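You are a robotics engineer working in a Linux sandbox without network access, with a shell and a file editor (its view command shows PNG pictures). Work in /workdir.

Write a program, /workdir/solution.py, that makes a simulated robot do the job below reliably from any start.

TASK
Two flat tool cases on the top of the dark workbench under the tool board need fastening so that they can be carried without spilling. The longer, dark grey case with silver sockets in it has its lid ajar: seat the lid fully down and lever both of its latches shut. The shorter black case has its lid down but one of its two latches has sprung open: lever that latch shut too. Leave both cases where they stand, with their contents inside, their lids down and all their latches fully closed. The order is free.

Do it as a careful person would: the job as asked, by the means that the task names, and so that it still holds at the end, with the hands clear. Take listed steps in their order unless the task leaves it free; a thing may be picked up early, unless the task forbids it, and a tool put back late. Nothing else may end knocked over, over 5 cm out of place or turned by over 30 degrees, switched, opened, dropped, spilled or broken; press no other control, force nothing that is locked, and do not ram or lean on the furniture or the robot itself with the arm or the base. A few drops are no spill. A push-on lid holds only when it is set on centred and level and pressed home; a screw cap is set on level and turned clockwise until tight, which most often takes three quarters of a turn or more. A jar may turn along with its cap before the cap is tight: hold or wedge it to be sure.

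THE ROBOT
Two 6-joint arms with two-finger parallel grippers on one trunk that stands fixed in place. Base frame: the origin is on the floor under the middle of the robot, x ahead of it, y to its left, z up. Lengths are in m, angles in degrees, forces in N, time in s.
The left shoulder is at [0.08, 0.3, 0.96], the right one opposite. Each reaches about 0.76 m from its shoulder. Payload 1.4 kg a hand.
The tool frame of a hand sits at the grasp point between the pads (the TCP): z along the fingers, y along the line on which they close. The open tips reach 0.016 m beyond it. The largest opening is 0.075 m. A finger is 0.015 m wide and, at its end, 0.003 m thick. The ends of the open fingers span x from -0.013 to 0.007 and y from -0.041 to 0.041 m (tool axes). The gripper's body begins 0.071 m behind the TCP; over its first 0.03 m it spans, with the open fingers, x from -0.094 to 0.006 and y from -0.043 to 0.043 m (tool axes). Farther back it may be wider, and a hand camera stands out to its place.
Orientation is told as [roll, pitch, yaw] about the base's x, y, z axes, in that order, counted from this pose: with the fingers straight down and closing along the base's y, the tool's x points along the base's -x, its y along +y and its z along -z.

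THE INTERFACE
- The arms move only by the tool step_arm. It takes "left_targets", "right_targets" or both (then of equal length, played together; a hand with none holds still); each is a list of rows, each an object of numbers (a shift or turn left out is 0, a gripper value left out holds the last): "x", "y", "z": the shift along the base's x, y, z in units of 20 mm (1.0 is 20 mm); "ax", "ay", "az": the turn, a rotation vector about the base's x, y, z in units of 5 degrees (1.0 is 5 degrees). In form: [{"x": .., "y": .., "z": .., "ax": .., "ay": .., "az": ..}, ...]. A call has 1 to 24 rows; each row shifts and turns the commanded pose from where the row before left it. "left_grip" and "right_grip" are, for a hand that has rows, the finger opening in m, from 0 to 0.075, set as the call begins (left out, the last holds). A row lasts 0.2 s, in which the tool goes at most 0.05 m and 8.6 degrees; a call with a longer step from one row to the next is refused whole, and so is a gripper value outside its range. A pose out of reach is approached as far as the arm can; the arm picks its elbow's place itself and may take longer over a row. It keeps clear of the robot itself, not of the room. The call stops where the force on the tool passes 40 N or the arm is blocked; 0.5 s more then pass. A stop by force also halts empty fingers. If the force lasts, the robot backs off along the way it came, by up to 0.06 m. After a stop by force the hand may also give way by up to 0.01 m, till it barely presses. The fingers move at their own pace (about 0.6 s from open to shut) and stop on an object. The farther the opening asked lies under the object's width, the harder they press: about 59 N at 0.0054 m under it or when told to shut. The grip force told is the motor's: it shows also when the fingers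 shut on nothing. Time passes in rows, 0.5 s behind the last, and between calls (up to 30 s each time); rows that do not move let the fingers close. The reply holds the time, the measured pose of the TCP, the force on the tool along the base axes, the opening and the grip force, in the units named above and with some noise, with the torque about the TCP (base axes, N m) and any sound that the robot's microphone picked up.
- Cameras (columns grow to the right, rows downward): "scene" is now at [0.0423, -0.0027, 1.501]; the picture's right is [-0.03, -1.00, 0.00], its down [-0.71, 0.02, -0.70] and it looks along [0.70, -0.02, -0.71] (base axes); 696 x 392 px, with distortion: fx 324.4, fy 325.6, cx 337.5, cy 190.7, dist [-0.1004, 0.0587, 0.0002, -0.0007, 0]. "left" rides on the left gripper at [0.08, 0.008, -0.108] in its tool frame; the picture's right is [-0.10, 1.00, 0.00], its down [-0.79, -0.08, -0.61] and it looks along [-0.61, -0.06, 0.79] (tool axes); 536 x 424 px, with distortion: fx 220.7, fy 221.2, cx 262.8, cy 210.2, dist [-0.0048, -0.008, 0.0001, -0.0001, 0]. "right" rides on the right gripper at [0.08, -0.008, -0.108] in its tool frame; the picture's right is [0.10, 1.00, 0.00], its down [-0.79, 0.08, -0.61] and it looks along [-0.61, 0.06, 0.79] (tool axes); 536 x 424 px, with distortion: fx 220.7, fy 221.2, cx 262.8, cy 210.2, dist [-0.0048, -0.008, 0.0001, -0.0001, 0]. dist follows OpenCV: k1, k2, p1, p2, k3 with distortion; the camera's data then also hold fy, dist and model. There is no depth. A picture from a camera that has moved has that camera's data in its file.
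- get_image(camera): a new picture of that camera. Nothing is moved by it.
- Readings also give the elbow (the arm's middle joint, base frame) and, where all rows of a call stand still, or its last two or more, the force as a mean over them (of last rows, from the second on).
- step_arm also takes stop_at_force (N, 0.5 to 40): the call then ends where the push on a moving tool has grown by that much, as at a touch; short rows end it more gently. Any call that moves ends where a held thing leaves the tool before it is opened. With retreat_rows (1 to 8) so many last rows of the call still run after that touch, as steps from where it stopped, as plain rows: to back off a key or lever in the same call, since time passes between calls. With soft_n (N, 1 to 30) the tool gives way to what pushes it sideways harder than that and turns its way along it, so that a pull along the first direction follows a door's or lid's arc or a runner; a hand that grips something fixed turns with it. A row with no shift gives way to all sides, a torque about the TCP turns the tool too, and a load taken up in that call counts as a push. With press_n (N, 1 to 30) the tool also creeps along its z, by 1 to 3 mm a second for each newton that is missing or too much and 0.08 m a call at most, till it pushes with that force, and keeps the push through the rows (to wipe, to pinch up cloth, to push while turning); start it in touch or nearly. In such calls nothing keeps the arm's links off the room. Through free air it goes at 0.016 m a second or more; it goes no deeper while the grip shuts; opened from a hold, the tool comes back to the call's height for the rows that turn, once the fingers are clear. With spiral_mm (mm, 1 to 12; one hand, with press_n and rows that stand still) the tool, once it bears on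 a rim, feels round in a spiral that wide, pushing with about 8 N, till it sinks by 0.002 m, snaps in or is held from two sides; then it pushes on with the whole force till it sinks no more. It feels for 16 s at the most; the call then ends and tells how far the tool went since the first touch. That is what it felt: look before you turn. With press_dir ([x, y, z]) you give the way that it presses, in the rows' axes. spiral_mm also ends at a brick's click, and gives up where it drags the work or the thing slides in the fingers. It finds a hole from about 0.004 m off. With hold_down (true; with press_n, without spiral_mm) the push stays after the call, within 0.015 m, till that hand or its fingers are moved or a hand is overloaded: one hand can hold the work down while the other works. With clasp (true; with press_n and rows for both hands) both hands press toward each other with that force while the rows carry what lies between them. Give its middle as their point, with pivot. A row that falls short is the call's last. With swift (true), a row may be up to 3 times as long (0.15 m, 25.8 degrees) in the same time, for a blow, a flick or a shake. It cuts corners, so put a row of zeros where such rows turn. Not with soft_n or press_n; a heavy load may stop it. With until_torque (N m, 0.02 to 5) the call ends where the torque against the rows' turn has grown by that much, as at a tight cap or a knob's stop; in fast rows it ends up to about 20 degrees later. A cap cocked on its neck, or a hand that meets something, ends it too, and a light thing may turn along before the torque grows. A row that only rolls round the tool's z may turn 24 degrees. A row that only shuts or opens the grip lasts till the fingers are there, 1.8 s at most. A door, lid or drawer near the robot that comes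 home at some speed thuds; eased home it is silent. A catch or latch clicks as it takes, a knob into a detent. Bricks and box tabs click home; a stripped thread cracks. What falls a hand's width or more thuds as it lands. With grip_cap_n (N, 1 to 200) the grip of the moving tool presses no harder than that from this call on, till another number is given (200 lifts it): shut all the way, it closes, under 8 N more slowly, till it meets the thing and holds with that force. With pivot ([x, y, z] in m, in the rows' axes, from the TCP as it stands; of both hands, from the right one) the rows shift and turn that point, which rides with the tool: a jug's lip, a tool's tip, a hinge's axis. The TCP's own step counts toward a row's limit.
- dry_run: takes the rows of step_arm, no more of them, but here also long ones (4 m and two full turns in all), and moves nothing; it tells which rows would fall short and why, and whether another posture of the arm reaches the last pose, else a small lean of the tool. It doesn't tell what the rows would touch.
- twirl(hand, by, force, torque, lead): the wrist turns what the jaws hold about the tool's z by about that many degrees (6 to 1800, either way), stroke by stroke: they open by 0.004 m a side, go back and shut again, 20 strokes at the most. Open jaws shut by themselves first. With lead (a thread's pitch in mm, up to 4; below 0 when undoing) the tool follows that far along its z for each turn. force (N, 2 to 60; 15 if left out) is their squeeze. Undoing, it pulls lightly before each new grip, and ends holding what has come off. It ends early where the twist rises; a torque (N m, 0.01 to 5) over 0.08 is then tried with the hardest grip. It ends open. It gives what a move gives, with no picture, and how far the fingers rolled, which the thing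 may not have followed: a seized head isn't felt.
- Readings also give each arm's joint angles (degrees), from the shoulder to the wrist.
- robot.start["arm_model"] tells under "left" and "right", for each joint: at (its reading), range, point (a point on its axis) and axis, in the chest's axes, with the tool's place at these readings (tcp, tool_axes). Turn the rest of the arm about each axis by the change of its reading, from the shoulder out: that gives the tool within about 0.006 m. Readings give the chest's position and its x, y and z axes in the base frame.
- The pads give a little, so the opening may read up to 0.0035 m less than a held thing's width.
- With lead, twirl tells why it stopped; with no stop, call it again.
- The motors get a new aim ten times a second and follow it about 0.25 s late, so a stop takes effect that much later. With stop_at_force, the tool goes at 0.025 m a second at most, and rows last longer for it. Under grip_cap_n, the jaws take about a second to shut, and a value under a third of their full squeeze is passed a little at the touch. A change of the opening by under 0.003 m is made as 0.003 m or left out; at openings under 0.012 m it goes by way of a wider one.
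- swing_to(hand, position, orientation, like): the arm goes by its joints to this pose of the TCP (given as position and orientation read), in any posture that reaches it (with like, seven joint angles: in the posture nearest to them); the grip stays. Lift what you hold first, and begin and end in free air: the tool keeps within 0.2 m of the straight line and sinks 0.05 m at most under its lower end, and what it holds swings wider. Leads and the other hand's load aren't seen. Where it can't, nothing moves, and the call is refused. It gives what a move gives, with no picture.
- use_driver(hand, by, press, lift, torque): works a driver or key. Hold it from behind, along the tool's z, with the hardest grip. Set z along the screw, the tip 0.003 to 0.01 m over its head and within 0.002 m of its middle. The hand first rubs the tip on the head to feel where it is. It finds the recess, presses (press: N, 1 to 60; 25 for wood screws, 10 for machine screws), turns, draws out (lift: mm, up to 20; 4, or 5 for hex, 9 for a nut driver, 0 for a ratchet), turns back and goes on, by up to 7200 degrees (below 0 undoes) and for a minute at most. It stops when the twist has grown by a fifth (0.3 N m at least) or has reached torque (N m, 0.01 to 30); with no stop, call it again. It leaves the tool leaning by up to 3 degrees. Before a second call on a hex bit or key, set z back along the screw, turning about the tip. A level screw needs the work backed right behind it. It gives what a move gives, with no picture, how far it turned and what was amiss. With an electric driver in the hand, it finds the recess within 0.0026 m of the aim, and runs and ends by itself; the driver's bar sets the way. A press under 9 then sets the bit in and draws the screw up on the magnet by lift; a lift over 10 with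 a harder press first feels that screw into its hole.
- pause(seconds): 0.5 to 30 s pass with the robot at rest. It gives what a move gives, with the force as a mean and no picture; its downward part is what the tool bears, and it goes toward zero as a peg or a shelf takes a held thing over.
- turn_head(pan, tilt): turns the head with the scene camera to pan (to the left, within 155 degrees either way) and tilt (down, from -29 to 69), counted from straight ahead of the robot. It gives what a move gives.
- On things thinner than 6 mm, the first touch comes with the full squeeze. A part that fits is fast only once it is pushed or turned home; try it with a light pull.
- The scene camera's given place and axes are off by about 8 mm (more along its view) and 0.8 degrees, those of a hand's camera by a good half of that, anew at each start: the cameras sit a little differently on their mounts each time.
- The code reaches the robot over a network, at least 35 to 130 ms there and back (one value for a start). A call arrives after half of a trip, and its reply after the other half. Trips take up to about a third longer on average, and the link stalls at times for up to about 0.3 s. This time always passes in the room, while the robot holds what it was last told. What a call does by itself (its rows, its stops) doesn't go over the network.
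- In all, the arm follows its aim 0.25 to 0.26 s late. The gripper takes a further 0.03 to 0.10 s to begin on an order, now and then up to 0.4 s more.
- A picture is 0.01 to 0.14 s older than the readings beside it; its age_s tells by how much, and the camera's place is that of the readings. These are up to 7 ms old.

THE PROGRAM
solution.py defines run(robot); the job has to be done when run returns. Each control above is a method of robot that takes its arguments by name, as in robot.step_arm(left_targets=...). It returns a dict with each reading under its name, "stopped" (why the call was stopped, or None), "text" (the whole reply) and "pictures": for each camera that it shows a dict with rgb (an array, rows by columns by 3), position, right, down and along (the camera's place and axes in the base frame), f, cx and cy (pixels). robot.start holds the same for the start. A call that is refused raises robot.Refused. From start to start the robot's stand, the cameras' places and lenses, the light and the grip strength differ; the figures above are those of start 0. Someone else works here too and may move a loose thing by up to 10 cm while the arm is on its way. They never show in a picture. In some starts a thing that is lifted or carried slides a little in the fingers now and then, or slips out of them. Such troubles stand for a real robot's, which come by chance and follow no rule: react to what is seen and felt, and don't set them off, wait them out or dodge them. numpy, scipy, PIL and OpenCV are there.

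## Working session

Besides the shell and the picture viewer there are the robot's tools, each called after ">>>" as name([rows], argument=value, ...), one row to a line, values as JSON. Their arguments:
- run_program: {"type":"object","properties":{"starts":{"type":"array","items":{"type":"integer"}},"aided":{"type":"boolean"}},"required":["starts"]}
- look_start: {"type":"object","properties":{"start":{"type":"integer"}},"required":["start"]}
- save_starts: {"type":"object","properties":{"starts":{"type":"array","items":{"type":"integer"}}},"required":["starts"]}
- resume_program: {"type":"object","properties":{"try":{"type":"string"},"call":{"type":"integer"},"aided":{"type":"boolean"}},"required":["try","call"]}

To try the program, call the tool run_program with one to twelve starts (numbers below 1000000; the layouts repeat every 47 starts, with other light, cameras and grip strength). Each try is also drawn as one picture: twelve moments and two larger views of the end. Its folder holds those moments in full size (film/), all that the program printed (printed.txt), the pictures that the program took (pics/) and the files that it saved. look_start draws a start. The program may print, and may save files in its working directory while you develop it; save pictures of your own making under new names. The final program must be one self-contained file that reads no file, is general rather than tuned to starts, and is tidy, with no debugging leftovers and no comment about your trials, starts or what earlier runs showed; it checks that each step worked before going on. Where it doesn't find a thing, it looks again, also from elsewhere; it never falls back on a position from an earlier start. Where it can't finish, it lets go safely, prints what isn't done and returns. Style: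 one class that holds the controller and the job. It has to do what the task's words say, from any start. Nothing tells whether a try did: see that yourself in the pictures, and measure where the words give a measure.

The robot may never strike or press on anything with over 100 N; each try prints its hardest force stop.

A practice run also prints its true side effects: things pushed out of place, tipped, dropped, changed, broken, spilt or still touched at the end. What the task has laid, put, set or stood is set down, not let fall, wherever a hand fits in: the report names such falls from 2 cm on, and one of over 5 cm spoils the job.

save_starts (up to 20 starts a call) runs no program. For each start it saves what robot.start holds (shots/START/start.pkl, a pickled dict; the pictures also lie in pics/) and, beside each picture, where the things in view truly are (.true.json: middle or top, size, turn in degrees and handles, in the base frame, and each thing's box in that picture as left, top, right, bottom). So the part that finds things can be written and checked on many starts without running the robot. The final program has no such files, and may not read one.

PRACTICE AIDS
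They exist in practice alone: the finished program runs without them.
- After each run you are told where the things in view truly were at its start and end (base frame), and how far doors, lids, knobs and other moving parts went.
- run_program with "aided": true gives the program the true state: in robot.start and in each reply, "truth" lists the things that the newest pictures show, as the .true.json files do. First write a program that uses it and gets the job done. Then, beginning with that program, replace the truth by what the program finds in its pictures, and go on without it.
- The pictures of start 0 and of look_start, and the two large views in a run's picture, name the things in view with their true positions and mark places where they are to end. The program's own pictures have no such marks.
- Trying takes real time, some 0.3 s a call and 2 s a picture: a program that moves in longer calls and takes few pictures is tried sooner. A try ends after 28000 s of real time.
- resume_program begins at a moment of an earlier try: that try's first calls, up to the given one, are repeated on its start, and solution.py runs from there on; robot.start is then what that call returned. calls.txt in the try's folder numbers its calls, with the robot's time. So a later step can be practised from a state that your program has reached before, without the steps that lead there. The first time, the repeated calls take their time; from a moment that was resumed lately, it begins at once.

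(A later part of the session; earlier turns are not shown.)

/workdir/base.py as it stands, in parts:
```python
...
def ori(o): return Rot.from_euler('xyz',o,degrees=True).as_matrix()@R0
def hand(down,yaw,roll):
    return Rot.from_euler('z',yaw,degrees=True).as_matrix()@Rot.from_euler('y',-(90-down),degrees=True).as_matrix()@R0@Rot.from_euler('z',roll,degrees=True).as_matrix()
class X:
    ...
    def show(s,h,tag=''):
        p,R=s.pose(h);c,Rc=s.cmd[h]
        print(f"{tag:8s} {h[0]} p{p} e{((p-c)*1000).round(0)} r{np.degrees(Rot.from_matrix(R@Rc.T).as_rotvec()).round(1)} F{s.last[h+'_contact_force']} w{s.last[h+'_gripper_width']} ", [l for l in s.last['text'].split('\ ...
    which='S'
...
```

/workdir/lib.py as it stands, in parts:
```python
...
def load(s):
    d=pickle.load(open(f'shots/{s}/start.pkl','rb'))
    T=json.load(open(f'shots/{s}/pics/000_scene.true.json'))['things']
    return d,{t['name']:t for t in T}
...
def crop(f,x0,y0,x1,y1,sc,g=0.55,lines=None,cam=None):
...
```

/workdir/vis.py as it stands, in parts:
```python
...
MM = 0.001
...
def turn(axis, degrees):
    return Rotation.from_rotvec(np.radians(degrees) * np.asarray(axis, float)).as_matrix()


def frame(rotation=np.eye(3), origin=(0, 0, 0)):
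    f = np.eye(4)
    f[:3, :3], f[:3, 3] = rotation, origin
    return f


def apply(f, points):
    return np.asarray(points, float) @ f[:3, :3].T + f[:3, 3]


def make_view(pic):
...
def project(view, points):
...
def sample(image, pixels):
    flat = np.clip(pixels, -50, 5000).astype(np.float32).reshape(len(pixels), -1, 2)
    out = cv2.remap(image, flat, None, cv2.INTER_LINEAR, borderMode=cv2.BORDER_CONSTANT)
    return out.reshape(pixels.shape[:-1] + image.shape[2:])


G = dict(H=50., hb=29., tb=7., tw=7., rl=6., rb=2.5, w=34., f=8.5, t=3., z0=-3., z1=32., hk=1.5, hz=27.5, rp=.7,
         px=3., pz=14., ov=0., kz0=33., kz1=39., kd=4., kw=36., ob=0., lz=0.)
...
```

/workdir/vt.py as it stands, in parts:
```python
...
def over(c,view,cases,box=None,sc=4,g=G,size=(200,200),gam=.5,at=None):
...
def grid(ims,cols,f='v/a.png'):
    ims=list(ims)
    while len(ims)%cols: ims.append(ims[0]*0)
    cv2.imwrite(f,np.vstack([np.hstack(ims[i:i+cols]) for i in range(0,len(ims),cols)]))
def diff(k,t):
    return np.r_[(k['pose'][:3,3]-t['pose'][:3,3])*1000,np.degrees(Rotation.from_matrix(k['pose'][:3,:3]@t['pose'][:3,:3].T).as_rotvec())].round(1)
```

View /workdir/v/a.png

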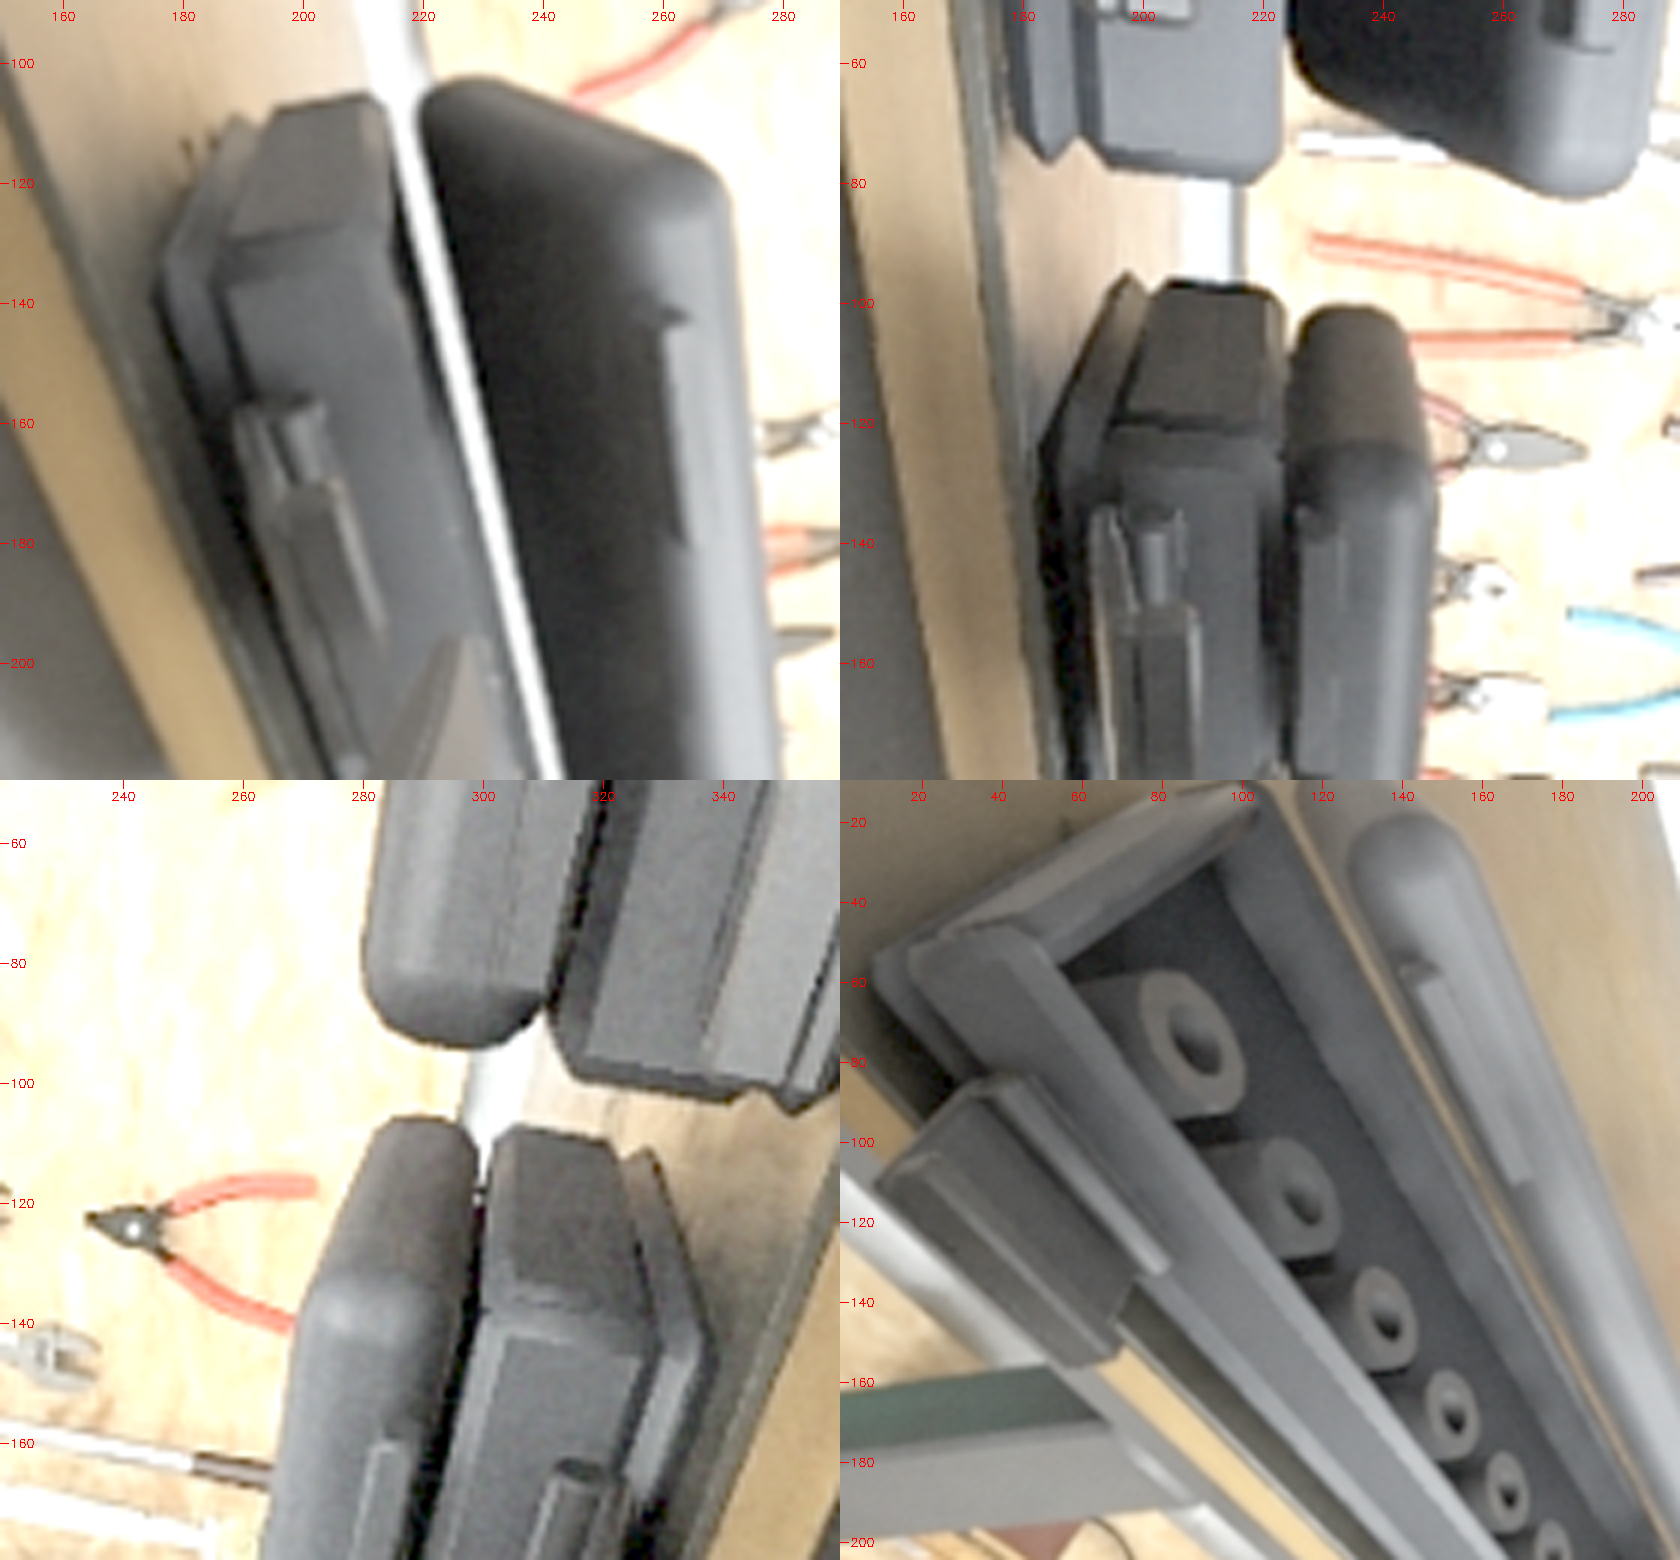

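```bash
cd /workdir && cat > t_d.py <<'E'
from vt import *
from base import ori
from scipy.optimize import least_squares
d,T=lib.load(0);c=d['pictures']['left'];v=make_view(c)
tool=frame(ori(d['left_orientation']),d['left_position'])
v['camera']=np.linalg.inv(tool)@v['camera'];print(v['camera'])
# left finger (-y), right finger (+y) at opening 75
pts={'tip_out':((200.5,188.5),(326,179)),'kink':((180,217),(348,205)),'base':((148,258),(398,240)),'tip_in':((204.5,188.5),(322,179)),'kin':((208.3,203),(322,194)),'bin':((207.5,280),(329,250))}
for k,(a,b) in pts.items():
    def f(x): return np.r_[project(v,np.array([x[0],-37.5-x[1],x[2]])*MM)-a,project(v,np.array([x[0],37.5+x[1],x[2]])*MM)-b,(x[1] if 'in' in k[-2:] else 0)*3,(x[0]-5)*(0 if 'in' in k[-2:] else 1)]
    r=least_squares(f,[0,0,0.]);print(k,r.x,r.fun)
grid([lib.crop(c,130,170,410,330,3,g=.7),lib.crop('runs/004_start0/snap_07_c_left.pkl',130,170,410,330,3,g=.7),lib.crop('runs/025_start1/snap_03_B_left.pkl',130,170,410,330,3,g=.7),lib.crop('runs/025_start1/snap_01_A_left.pkl',160,170,440,330,3,g=.7)],2)
E
python3 t_d.py
```

```text
[[-0.0967 -0.7874 -0.6088  0.0795]
 [ 0.9953 -0.0768 -0.0587  0.0074]
 [-0.0006 -0.6116  0.7911 -0.1081]
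 [ 0.      0.      0.      1.    ]]
tip_out [ 5.0715  3.774  16.8318] [ 0.292   0.5504  0.1849 -0.5318  0.      0.0715]
kink [  5.0985   8.9734 -12.2333] [ 0.3252  0.4869  0.2273 -0.465   0.      0.0985]
base [  2.5858  21.2772 -37.8943] [-6.3717 -0.6088 -5.5054  0.5871  0.     -2.4142]
tip_in [ 7.2588  0.0159 13.1925] [-0.1738  0.225  -0.2855 -0.183   0.0478  0.    ]
kin [-3.0737  0.0433 11.5921] [-0.5336  0.1151 -0.7629 -0.0129  0.13   -0.    ]
bin [-28.3312  -0.0386 -22.4292] [ -0.2583 -11.3596   1.3168  10.9133  -0.1157  -0.    ]
```

View /workdir/v/a.png

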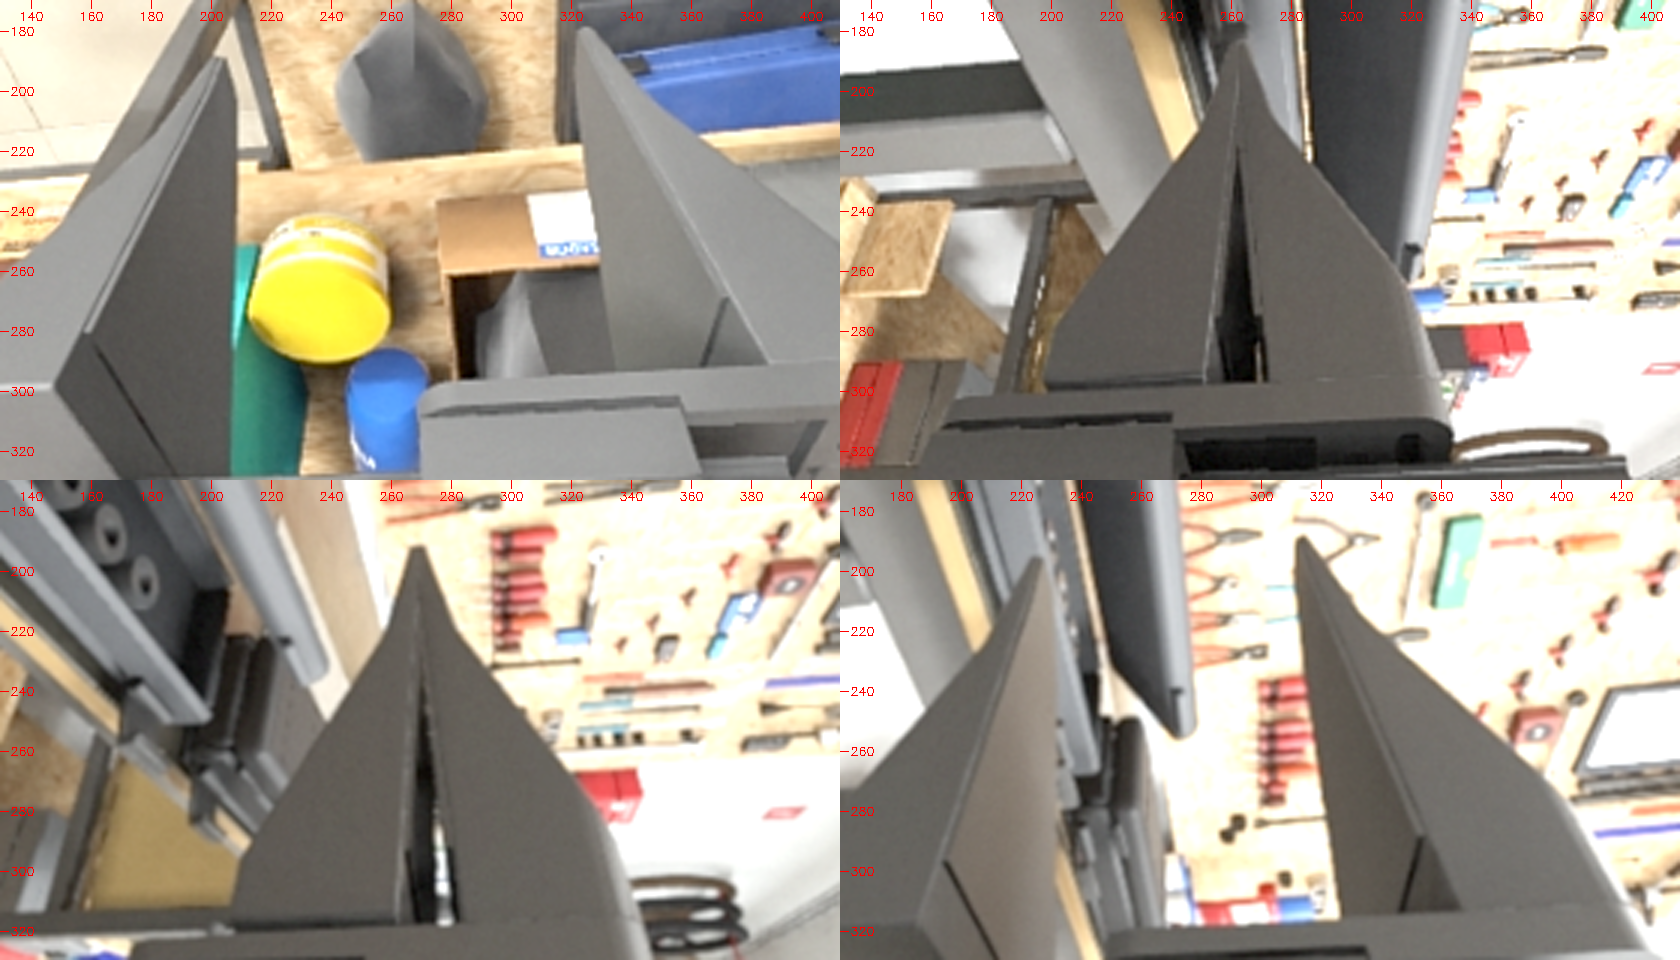

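```bash
cd /workdir && python3 - <<'E'
s=open('vis.py').read()
head=s[:s.index("G = dict(")]
open('vis.py','w').write(head+'''
G = dict(H=50., hb=29., tb=8., tw=8., rl=7.5, bb=3.8, bw=3.5, w=34., f=8.5, t=3., z0=-2., z1=32., hk=2.5, hz=27.5, rp=.7,
         px=3., pz=14., kz0=33., kz1=39., kd=3., kw=34., lz=0.)
FINGER = np.array([[5, 24, -40], [5, 9, -12], [5, 3.2, 16], [5, 0, 16], [-3, 0, 11.6], [-28, 2, -22.]])
SLABS = np.array([[1, 0, 0], [0, 1, 0], [0, 0, 1], [0, 1, 1], [0, 1, -1], [1, 0, 1], [1, 0, -1], [1, 1, 0], [1, -1, 0]], float)


def case_boxes(case, g=G):
    """(frame, half size, bevel, rounded, part); part 0 body, 1 lid, 2 and 3 latches"""
    l, d = case["length"] / 2 / MM, case["depth"] / MM
    lid = frame(turn(Y, case["angles"][0]), np.array([d, 0, g["hb"]]) * MM)
    body = frame()
    parts = [(body, (0, -l, 0), (d, l, g["tb"]), g["bb"], 0),
             (body, (0, -l, g["tb"]), (g["tw"], l, g["hb"]), g["bw"], 0),
             (body, (d - g["tw"], -l, g["tb"]), (d, l, g["hb"]), g["bw"], 0),
             (body, (g["tw"], l - g["tw"], g["tb"]), (d - g["tw"], l, g["hb"]), g["bw"], 0),
             (body, (g["tw"], -l, g["tb"]), (d - g["tw"], -l + g["tw"], g["hb"]), g["bw"], 0),
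             (lid, (-d, -l, g['lz']), (0, l, g["H"] - g["hb"]), g["rl"], 1)]
    for part, side in ((2, 1), (3, -1)):
        y = side * 0.74 * l
        latch = frame(turn(Y, -case["angles"][part - 1]), np.array([-g["px"], y, g["pz"]]) * MM)
        w = g["w"] / 2
        parts += [(latch, (-g["f"], -w, g["z0"]), (g["t"] - g["f"], w, g["z1"]), g["rp"], part),
                  (latch, (g["t"] - g["f"], -w, g["hz"]), (-g["hk"], w, g["z1"]), g["rp"], part),
                  (lid, (-d - g['kd'], y - g['kw'] / 2, g['kz0'] - g['hb']), (-d + 3, y + g['kw'] / 2, g['kz1'] - g['hb']), g['rp'], 1)]
    return [(case["pose"] @ f @ frame(origin=np.add(lo, hi) / 2 * MM), np.subtract(hi, lo) / 2 * MM, r * MM, part)
            for f, lo, hi, r, part in parts]


def corner_lines(half, bevel, part, eye, sign):
    """The lines that one long edge of a box shows, in its cross-section: (place, outward normal)."""
    core = half - bevel
    v = eye * sign - core
    if part == 0:
        lines = [(core + (bevel, 0), (0.92, 0.38), v[0] > bevel), (core + (0, bevel), (0.38, 0.92), v[1] > bevel)]
        return [(p * sign, n * sign) for p, n, flat_seen in lines if flat_seen or v.sum() > bevel]
    if (v > bevel).all():
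        return [((core + 0.7 * bevel) * sign, 0.7 * sign)] if bevel < MM else []
    if not (v > bevel).any():
        return []
    side = np.array([-v[1], v[0]]) / np.hypot(*v)
    n = v * bevel / (v @ v) + side * np.sign(side.sum())
    return [((core + n * bevel) * sign, n * sign)]


def box_edges(boxes, eye, spacing):
    """points, directions, outward normals, part"""
    rows = []
    for bi, (f, half, bevel, part) in enumerate(boxes):
        e = (eye - f[:3, 3]) @ f[:3, :3]
        step = spacing * np.linalg.norm(e)
        for a, across in enumerate(([1, 2], [2, 0], [0, 1])):
            k = int(round(2 * (half[a] - bevel) / step))
            if k < 1:
                continue
            for si, sign in enumerate(np.array([(1, 1), (1, -1), (-1, 1), (-1, -1)])):
                for place, n in corner_lines(half[across], bevel, part, e[across], sign):
                    row = np.zeros((k, 11))
                    row[:, a] = ((np.arange(k) + 0.5) / k * 2 - 1) * (half[a] - bevel)
                    row[:, across] = place
                    row[:, :3] = apply(f, row[:, :3])
                    row[:, 3:6], row[:, 6:9], row[:, 9] = f[:3, a], f[:3, across] @ n, part
                    row[:, 10] = bi * 100 + a * 10 + si * 2 + (part == 0 and abs(n[1]) > abs(n[0]))
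                    rows.append(row)
    return np.vstack(rows)


def hits(boxes, eye, points, far=1.0):
    """Which sight lines to the points meet a box (before far times their length)."""
    hit = np.zeros(len(points), bool)
    for f, half, bevel, part in boxes:
        slabs = f[:3, :3] @ SLABS.T
        o, d = (eye - f[:3, 3]) @ slabs, (points - eye) @ slabs + 1e-12
        h = np.abs(SLABS) @ (half - 0.15 * MM) - np.r_[0, 0, 0, [bevel * (0.75 if part else 1)] * 6]
        t0, t1 = (-h - o) / d, (h - o) / d
        near, leave = np.minimum(t0, t1).max(1), np.maximum(t0, t1).min(1)
        hit |= (near < leave) & (near < far) & (leave > 0)
    return hit


def finger_edges(hand, finger=None):
    finger = FINGER if finger is None else finger
    point, along, out, ids = [], [], [], []
    for side in (1, -1):
        corners = apply(hand["pose"], (finger * MM + [0, hand["width"] / 2, 0]) * [1, side, 1])
        for i, (k, n) in enumerate(((12, side * Y), (14, side * Y), (1, Z), (4, -side * Y), (18, -side * Y))):
            way = corners[i + 1] - corners[i]
            point += [corners[i] + way * (j + 0.5) / k for j in range(k)]
            along += [way / np.linalg.norm(way)] * k
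            out += [hand["pose"][:3, :3] @ n] * k
            ids += [i] * k
    return dict(point=np.array(point), along=np.array(along), out=np.array(out), part=np.zeros(len(point)),
                rim=np.ones(len(point), bool), id=np.array(ids))


def visible_edges(view, case, others=(), spacing=3.0, g=G):
    if "width" in case:
        return finger_edges(case)
    eye = view["camera"][:3, 3]
    boxes = case_boxes(case, g)
    every = boxes + [b for other in others for b in case_boxes(other, g)]
    rows = box_edges(boxes, eye, spacing / view["f"][0])
    rows = rows[~hits(every, eye, rows[:, :3])]
    sight = rows[:, :3] - eye
    aside = np.cross(sight, rows[:, 3:6])
    aside *= (np.sign((aside * rows[:, 6:9]).sum(1)) * np.linalg.norm(sight, axis=1) / np.linalg.norm(aside, axis=1))[:, None]
    rim = ~hits(every, eye, rows[:, :3] + aside * 0.7 / view["f"][0], 99) & ~hits(every, eye, rows[:, :3] + aside * 3 / view["f"][0], 99)
    return dict(point=rows[:, :3], along=rows[:, 3:6], out=rows[:, 6:9], part=rows[:, 9], id=rows[:, 10].astype(int), rim=rim)


def in_picture(view, edges):
    """pixel, normal, and how well seen"""
    uv = project(view, edges["point"])
    t = project(view, edges["point"] + 1e-4 * edges["along"]) - uv
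    length = np.linalg.norm(t, axis=1) + 1e-9
    n = t[:, ::-1] * [1, -1] / length[:, None]
    n *= np.where(((project(view, edges["point"] + 1e-4 * edges["out"]) - uv) * n).sum(1) < 0, -1, 1)[:, None]
    dist = np.linalg.norm(edges['point'] - view['camera'][:3, 3], axis=1)
    return uv, n, sample(view["free"], uv[:, None])[:, 0] * np.minimum(1, length * dist / (1e-4 * view['f'][0]) * 1.3)


def edge_offsets(view, uv, n, sigma, rim):
    """offset to the picture's edges along n; and the evidence"""
    t = np.arange(-np.ceil(2.5 * sigma + 1), np.ceil(2.5 * sigma + 1) + 0.1, 0.5)
    side = n[:, ::-1] * [1, -1]
    line = uv[:, None] + n[:, None] * t[:, None]
    profile = sum(sample(view["colour"], line + k * side[:, None]) for k in (-1.5, 0, 1.5)) / 3
    change = profile[:, 2:] - profile[:, :-2]
    slope = np.linalg.norm(change, axis=2)
    a, b, c = slope[:, :-2], slope[:, 1:-1], slope[:, 2:]
    peak = (b > a) & (b >= c) & (~rim[:, None] | (change[:, 1:-1] @ [1, 2] > 0))
    place = t[2:-2] + 0.25 * np.clip((c - a) / np.maximum(2 * b - a - c, 1e-6), -1, 1)
    p = peak * b ** 2 / (b ** 2 + np.where(rim, 6.0, 3.0)[:, None] ** 2) * np.exp(-0.5 * (place / sigma) ** 2)
    total = p.sum(1) + 1e-9
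    return (p * place).sum(1) / total, p.max(1)


def shifted(case, step):
    pose = case["pose"].copy()
    pose[:3, :3] = Rotation.from_rotvec(step[3:6]).as_matrix() @ pose[:3, :3]
    pose[:3, 3] += step[:3]
    return dict(case, pose=pose, angles=case["angles"] + np.degrees(step[6:9]))


def motions(case, edges, g=G):
    """how each edge point moves with the nine parameters"""
    p, pose = edges["point"], case["pose"]
    m = np.zeros((len(p), 9, 3))
    m[:, :3] = np.eye(3)
    m[:, 3:6] = np.cross(np.eye(3), (p - pose[:3, 3])[:, None])
    hinge, pin = apply(pose, [[case.get("depth", 0), 0, g["hb"] * MM], [-g["px"] * MM, 0, g["pz"] * MM]])
    for part, at, way in ((1, hinge, 1), (2, pin, -1), (3, pin, -1)):
        m[:, 5 + part] = way * np.cross(pose[:3, 1], p - at) * (edges["part"] == part)[:, None]
    return m


def jacobian(view, case, edges, uv, n, g=G):
    return ((project(view, edges["point"][:, None] + 1e-5 * motions(case, edges, g)) - uv[:, None]) * n[:, None]).sum(2) / 1e-5


def apart(case, prior):
    return np.r_[case["pose"][:3, 3] - prior["pose"][:3, 3],
                 Rotation.from_matrix(case["pose"][:3, :3] @ prior["pose"][:3, :3].T).as_rotvec(),
                 np.radians(case["angles"] - prior["angles"])]


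def refine(view, case, spread, others=(), sigmas=(2, 1.5, 1, .8), g=G, prior=None):
    prior = prior or case
    for sigma in sigmas:
        edges = visible_edges(view, case, others, g=g)
        uv, n, seen = in_picture(view, edges)
        jac = jacobian(view, case, edges, uv, n, g)
        gone = apart(case, prior)
        step = np.zeros(9)
        for _ in range(4):
            offset, evidence = edge_offsets(view, uv + n * (jac @ step)[:, None], n, sigma, edges["rim"])
            w = seen * (1 + 2 * edges["rim"]) * evidence / (evidence + 0.2) * 0.2 / sigma ** 2
            normal = jac.T @ (jac * w[:, None]) + np.diag(spread ** -2.0)
            step += np.linalg.solve(normal, jac.T @ (w * offset) - (gone + step) / spread ** 2)
        case = shifted(case, step)
    weight = seen * (1 + 2 * edges["rim"])
    return dict(case, match=(weight * evidence).sum() / (weight.sum() + 20), error=np.sqrt(np.diag(np.linalg.inv(normal))))


def outline_scores(view, case, edges, steps, gap):
    """For each rigid step of the thing: how clearly its outline parts thing from backdrop."""
    n = in_picture(view, edges)[1].astype(np.float32)
    arms = edges["point"] - case["pose"][:3, 3]
    scores = []
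    for part in np.array_split(steps, len(steps) // 2000 + 1):
        turned = arms @ Rotation.from_rotvec(part[:, 3:6]).as_matrix().transpose(0, 2, 1)
        uv = project(view, turned + (case["pose"][:3, 3] + part[:, :3])[:, None])
        outer, inner = uv + gap * n, uv - gap * n
        seen = sample(view["free"], outer) * sample(view["free"], inner)
        contrast = np.tanh((sample(view["backdrop"], outer) - sample(view["backdrop"], inner)) / 1.2)
        scores.append((seen * contrast).sum(1) / (seen.sum(1) + 0.25 * len(arms)))
    return np.concatenate(scores)


def search(view, case, reach, others=(), count=4000, keep=3, gap=5.0, g=G):
    """Poses within reach (6 half ranges) of the thing's pose at which its outline fits."""
    edges = visible_edges(view, case, others, g=g)
    seen = in_picture(view, edges)[2]
    pick = np.flatnonzero(edges["rim"] & (seen > 0.3))
    if len(pick) < 15:
        return []
    edges = {k: a[pick[::len(pick) // 70 + 1]] for k, a in edges.items()}
    random = np.random.default_rng(0)
    steps = random.uniform(-1, 1, (count, 6)) * reach
    scores = outline_scores(view, case, edges, steps, gap)
    size = np.minimum(reach, np.r_[[0.02] * 3, [0.12] * 3])
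    found = []
    for _ in range(keep):
        best, spread = steps[np.argmax(scores)], np.diag(size ** 2 / 4)
        scores[(np.abs(steps - best) <= size)[:, :3].all(1)] = -1
        for narrow in np.linspace(gap, 1.5, 5):
            near = random.multivariate_normal(best, spread, 400)
            score = outline_scores(view, case, edges, near, narrow) - 0.01 * ((near / (reach + 1e-9)) ** 2).sum(1)
            elite = near[np.argsort(-score)[:30]]
            best, spread = elite.mean(0), np.cov(elite.T) * 1.5
        found.append(dict(shifted(case, np.r_[best, 0, 0, 0]), outline=score.max()))
    return sorted(found, key=lambda k: -k["outline"])
''')
E
cat > t_d.py <<'E'
from vt import *
import vis,time
from base import ori
def toolview(d,c,h):
    v=make_view(c);tool=frame(ori(d[h+'_orientation']),d[h+'_position'])
    v['camera']=np.linalg.inv(tool)@v['camera'];return v
items={}
for s in range(40):
    d,T=lib.load(s)
    for h in('left','right'): items[s,h]=[(d['pictures'][h],toolview(d,d['pictures'][h],h),d[h+'_gripper_width'])]
for s,fs in((1,glob.glob('runs/025_start1/snap_*[tt].pkl')),(2,glob.glob('runs/025_start2/snap_*[tt].pkl')),(0,glob.glob('runs/014_start0/snap_*[tt].pkl'))):
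    for f in fs:
        d,c=lib.pic(f);h='left' if 'left' in f else 'right'
        if d[h+'_gripper_width']>.04: items[s,h].append((c,toolview(d,c,h),d[h+'_gripper_width']))
print(np.array([it[0][1]['camera'][:3,3] for (s,h),it in items.items() if h=='left']).std(0))
sp=np.r_[[.004]*3,[.006]*3,[1]*3];H={};t=time.time()
base=dict(pose=frame(),angles=np.zeros(3))
for k,it in items.items():
    c,v,w=it[0];b=dict(base,width=w)
    cand=[refine(v,x,sp,prior=b) for x in search(v,b,np.r_[[.009]*3,0,0,0],count=1500,keep=2,gap=3)]
    H[k]=max(cand,key=lambda x:x['match'])
print(time.time()-t)
F0=vis.FINGER.copy();keys=list(items)
Fs=np.array([[2,2,.01],[2,2,2],[1,1,.01],[1,.01,.01],[3,.5,3],[.01,2,5]]).ravel()
for itn in range(14):
    sig=1.5 if itn<5 else .8
    N=np.zeros((18+6*len(keys),)*2);r=np.zeros(len(N))
    N[:18,:18]=np.diag(Fs**-2.);r[:18]=-(vis.FINGER-F0).ravel()/Fs**2
    for i,k in enumerate(keys):
        idx=np.r_[:18,18+6*i:24+6*i]
        for c,v,w in items[k]:
            hd=dict(H[k],width=w);e=finger_edges(hd);uv,n,seen=in_picture(v,e)
            J=np.zeros((len(uv),24));J[:,18:]=jacobian(v,hd,e,uv,n)[:,:6]
            for j in range(18):
                F=vis.FINGER.copy();F.flat[j]+=.01;J[:,j]=((project(v,finger_edges(hd,F)['point'])-uv)*n).sum(1)/.01
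            o,ev=edge_offsets(v,uv,n,sig,e['rim']);wt=seen*ev/(ev+.2)*(H[k]['match']>.5)
            N[np.ix_(idx,idx)]+=J.T@(J*wt[:,None]);r[idx]+=J.T@(wt*o)
        N[idx[18:],idx[18:]]+=sp[:6]**-2.;r[idx[18:]]-=apart(H[k],base)[:6]/sp[:6]**2
    x=np.linalg.solve(N,r);vis.FINGER+=x[:18].reshape(6,3)
    for i,k in enumerate(keys): H[k]=shifted(H[k],np.r_[x[18+6*i:24+6*i],0,0,0])
    if itn in(4,9):
        for k in keys: H[k]=refine(items[k][0][1],H[k],sp,prior=base)
print(vis.FINGER.round(2).tolist())
D=np.array([diff(H[k],base) for k in keys]);print(D[::2].mean(0),D[1::2].mean(0),D.std(0));print(np.array([H[k]['match'] for k in keys]).round(2));print(D[:6])
ims=[]
for k in keys[:6]:
    for c,v,w in (items[k][0],items[k][-1]): ims.append(over(c,v,[dict(H[k],width=w)],(130,165,410,295),2,gam=.7))
grid(ims,3)
pickle.dump(H,open('mounts.pk','wb'))
E
python3 t_d.py
```

```text
[0.0005 0.0003 0.0004]
3.7040317058563232
[[5.0, 24.0, -40.0], [5.0, 9.0, -12.0], [5.0, 3.2, 16.0], [5.0, 0.0, 16.0], [-3.0, 0.0, 11.6], [-28.0, 2.0, -22.0]]
[0. 0. 0. 0. 0. 0.] [0. 0. 0. 0. 0. 0.] [0. 0. 0. 0. 0. 0.]
[0.28 0.36 0.26 0.36 0.3  0.29 0.13 0.26 0.26 0.27 0.3  0.27 0.18 0.36 0.16 0.32 0.26 0.24 0.23 0.4  0.17 0.37 0.31 0.09 0.23 0.38 0.26 0.36 0.17 0.3  0.31 0.4  0.29 0.31 0.18 0.39 0.27 0.3  0.26
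 0.34 0.27 0.19 0.25 0.37 0.21 0.32 0.17 0.38 0.24 0.37 0.36 0.41 0.27 0.26 0.26 0.36 0.22 0.18 0.34 0.31 0.13 0.34 0.27 0.36 0.17 0.4  0.32 0.37 0.23 0.28 0.29 0.32 0.22 0.39 0.18 0.24 0.09 0.33
 0.24 0.34]
[[ 0.  0.  0.  0. -0.  0.]
 [ 0.  0.  0.  0.  0.  0.]
 [ 0.  0.  0.  0.  0.  0.]
 [ 0.  0.  0.  0.  0.  0.]
 [ 0.  0.  0.  0.  0.  0.]
 [ 0.  0.  0.  0.  0.  0.]]
```

View /workdir/v/a.png

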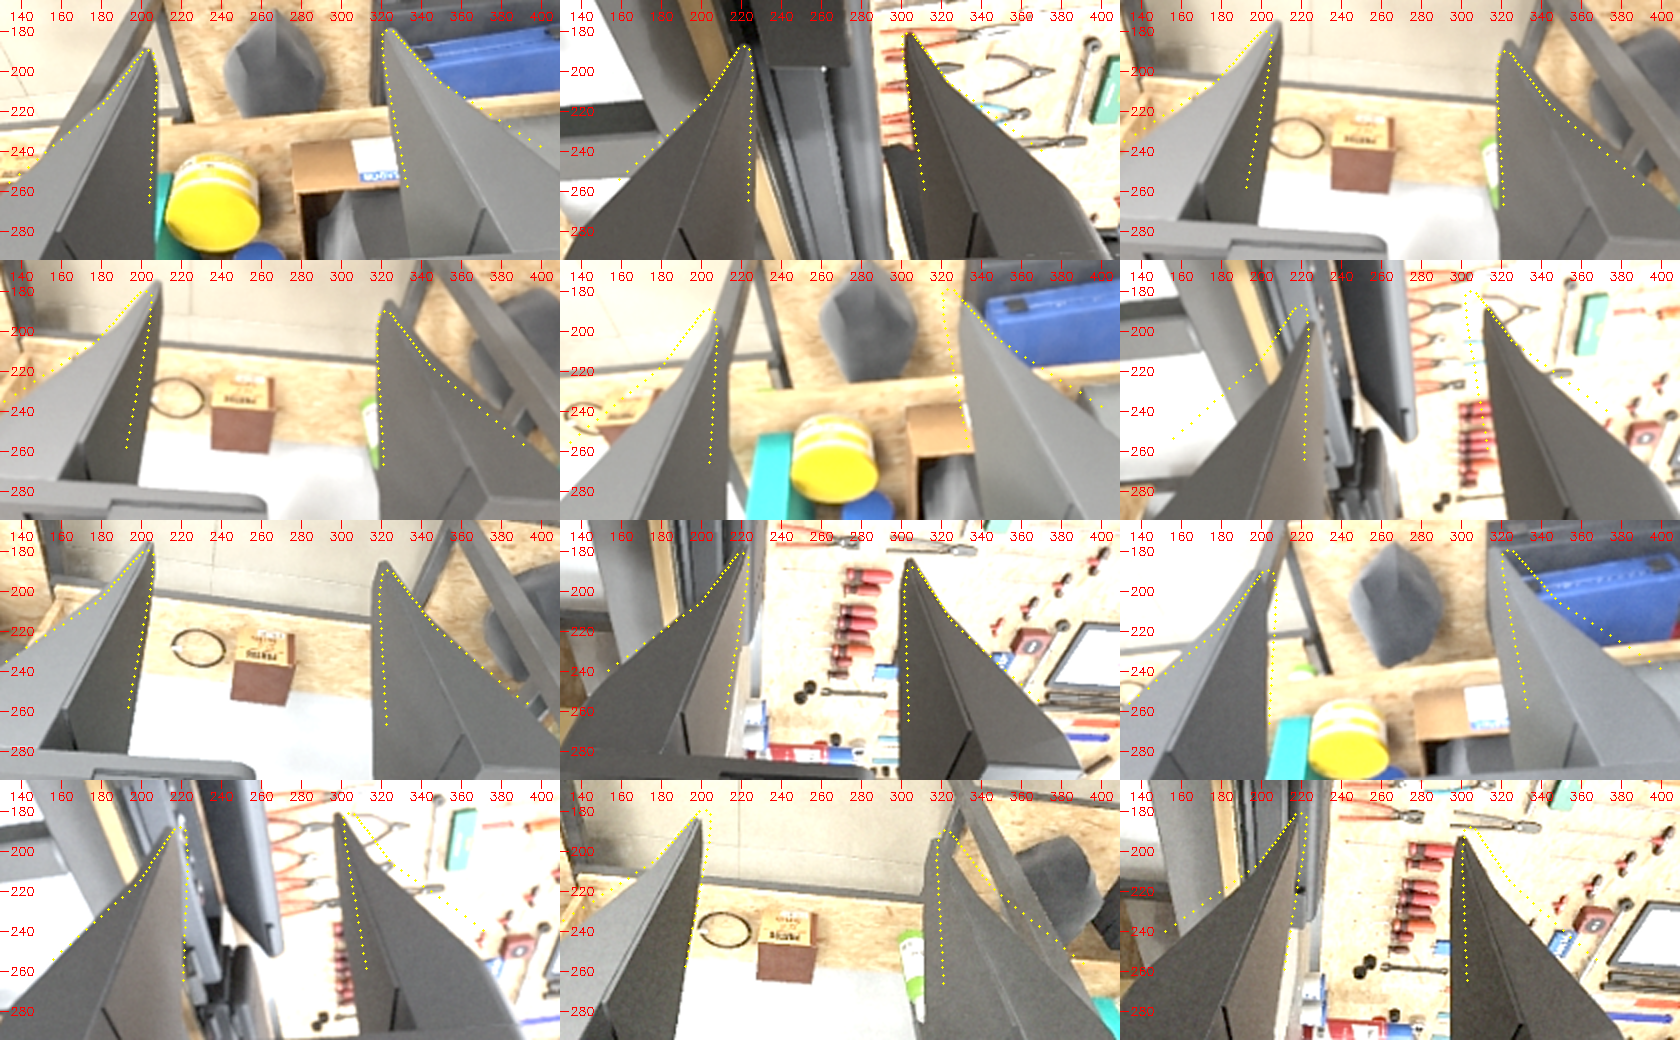

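```bash
cd /workdir && sed -i 's/^FINGER = .*/FINGER = np.array([[5, 21, -40], [5, 8.6, -12], [5, 3.2, 16], [5, 0, 16], [-3, 0, 11.6], [-28, 0.3, -22.]])/' vis.py && sed -i "s/H\[k\]\['match'\]>.5/H[k]['match']>.3/" t_d.py && cat >> t_d.py <<'E'
for k in((1,'left'),(2,'right')): print(np.array([it[1]['camera'][:3,3]*1000 for it in items[k]]))
E
python3 t_d.py
```

```text
[0.0005 0.0003 0.0004]
3.461259365081787
[[6.38, 18.84, -40.0], [6.28, 7.22, -11.93], [5.96, 2.38, 16.0], [5.18, -0.0, 16.0], [-7.23, 0.2, 16.3], [-28.0, 0.52, -9.25]]
[ 0.4675 -0.0875  0.235   0.0725  0.0025  0.0025] [-0.1875 -0.5425  0.7125  0.06   -0.01    0.    ] [3.7071 3.0012 5.1495 0.1844 0.1078 0.1346]
[0.36 0.8  0.63 0.82 0.52 0.77 0.15 0.78 0.36 0.76 0.37 0.81 0.56 0.78 0.25 0.73 0.36 0.78 0.36 0.71 0.42 0.82 0.53 0.81 0.58 0.76 0.36 0.77 0.32 0.66 0.36 0.84 0.63 0.79 0.28 0.69 0.38 0.75 0.43
 0.65 0.38 0.8  0.66 0.78 0.43 0.71 0.2  0.67 0.39 0.73 0.62 0.81 0.41 0.72 0.31 0.8  0.32 0.69 0.55 0.79 0.18 0.79 0.65 0.74 0.31 0.73 0.61 0.82 0.26 0.8  0.31 0.77 0.24 0.73 0.18 0.79 0.09 0.79
 0.33 0.82]
[[ 2.5  0.  -2.8 -0.3 -0.1  0.2]
 [ 0.8  2.4  5.1 -0.  -0.  -0. ]
 [-0.9  4.2 -8.3  0.2  0.1  0.3]
 [ 0.7 -0.1  4.   0.2  0.2  0.5]
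 [ 0.5 -3.6 -0.7  0.8  0.1  0.5]
 [-2.  -2.9 -3.2  0.1  0.2 -0.2]]
[[  79.4756    7.6427 -108.0787]
 [  80.327     7.2091 -107.5558]
 [  79.8926    8.1776 -107.2827]
 [  79.5483    8.0197 -107.5063]
 [  79.2596    7.894  -107.784 ]]
[[  79.9525   -7.5689 -107.8225]
 [  79.9534   -7.5544 -108.1024]
 [  79.676    -7.7896 -107.902 ]
 [  79.7243   -7.9122 -108.0257]
 [  79.2776   -7.9621 -107.5984]
 [  80.0414   -7.7559 -107.8819]
 [  79.7981   -7.7587 -108.164 ]]
```

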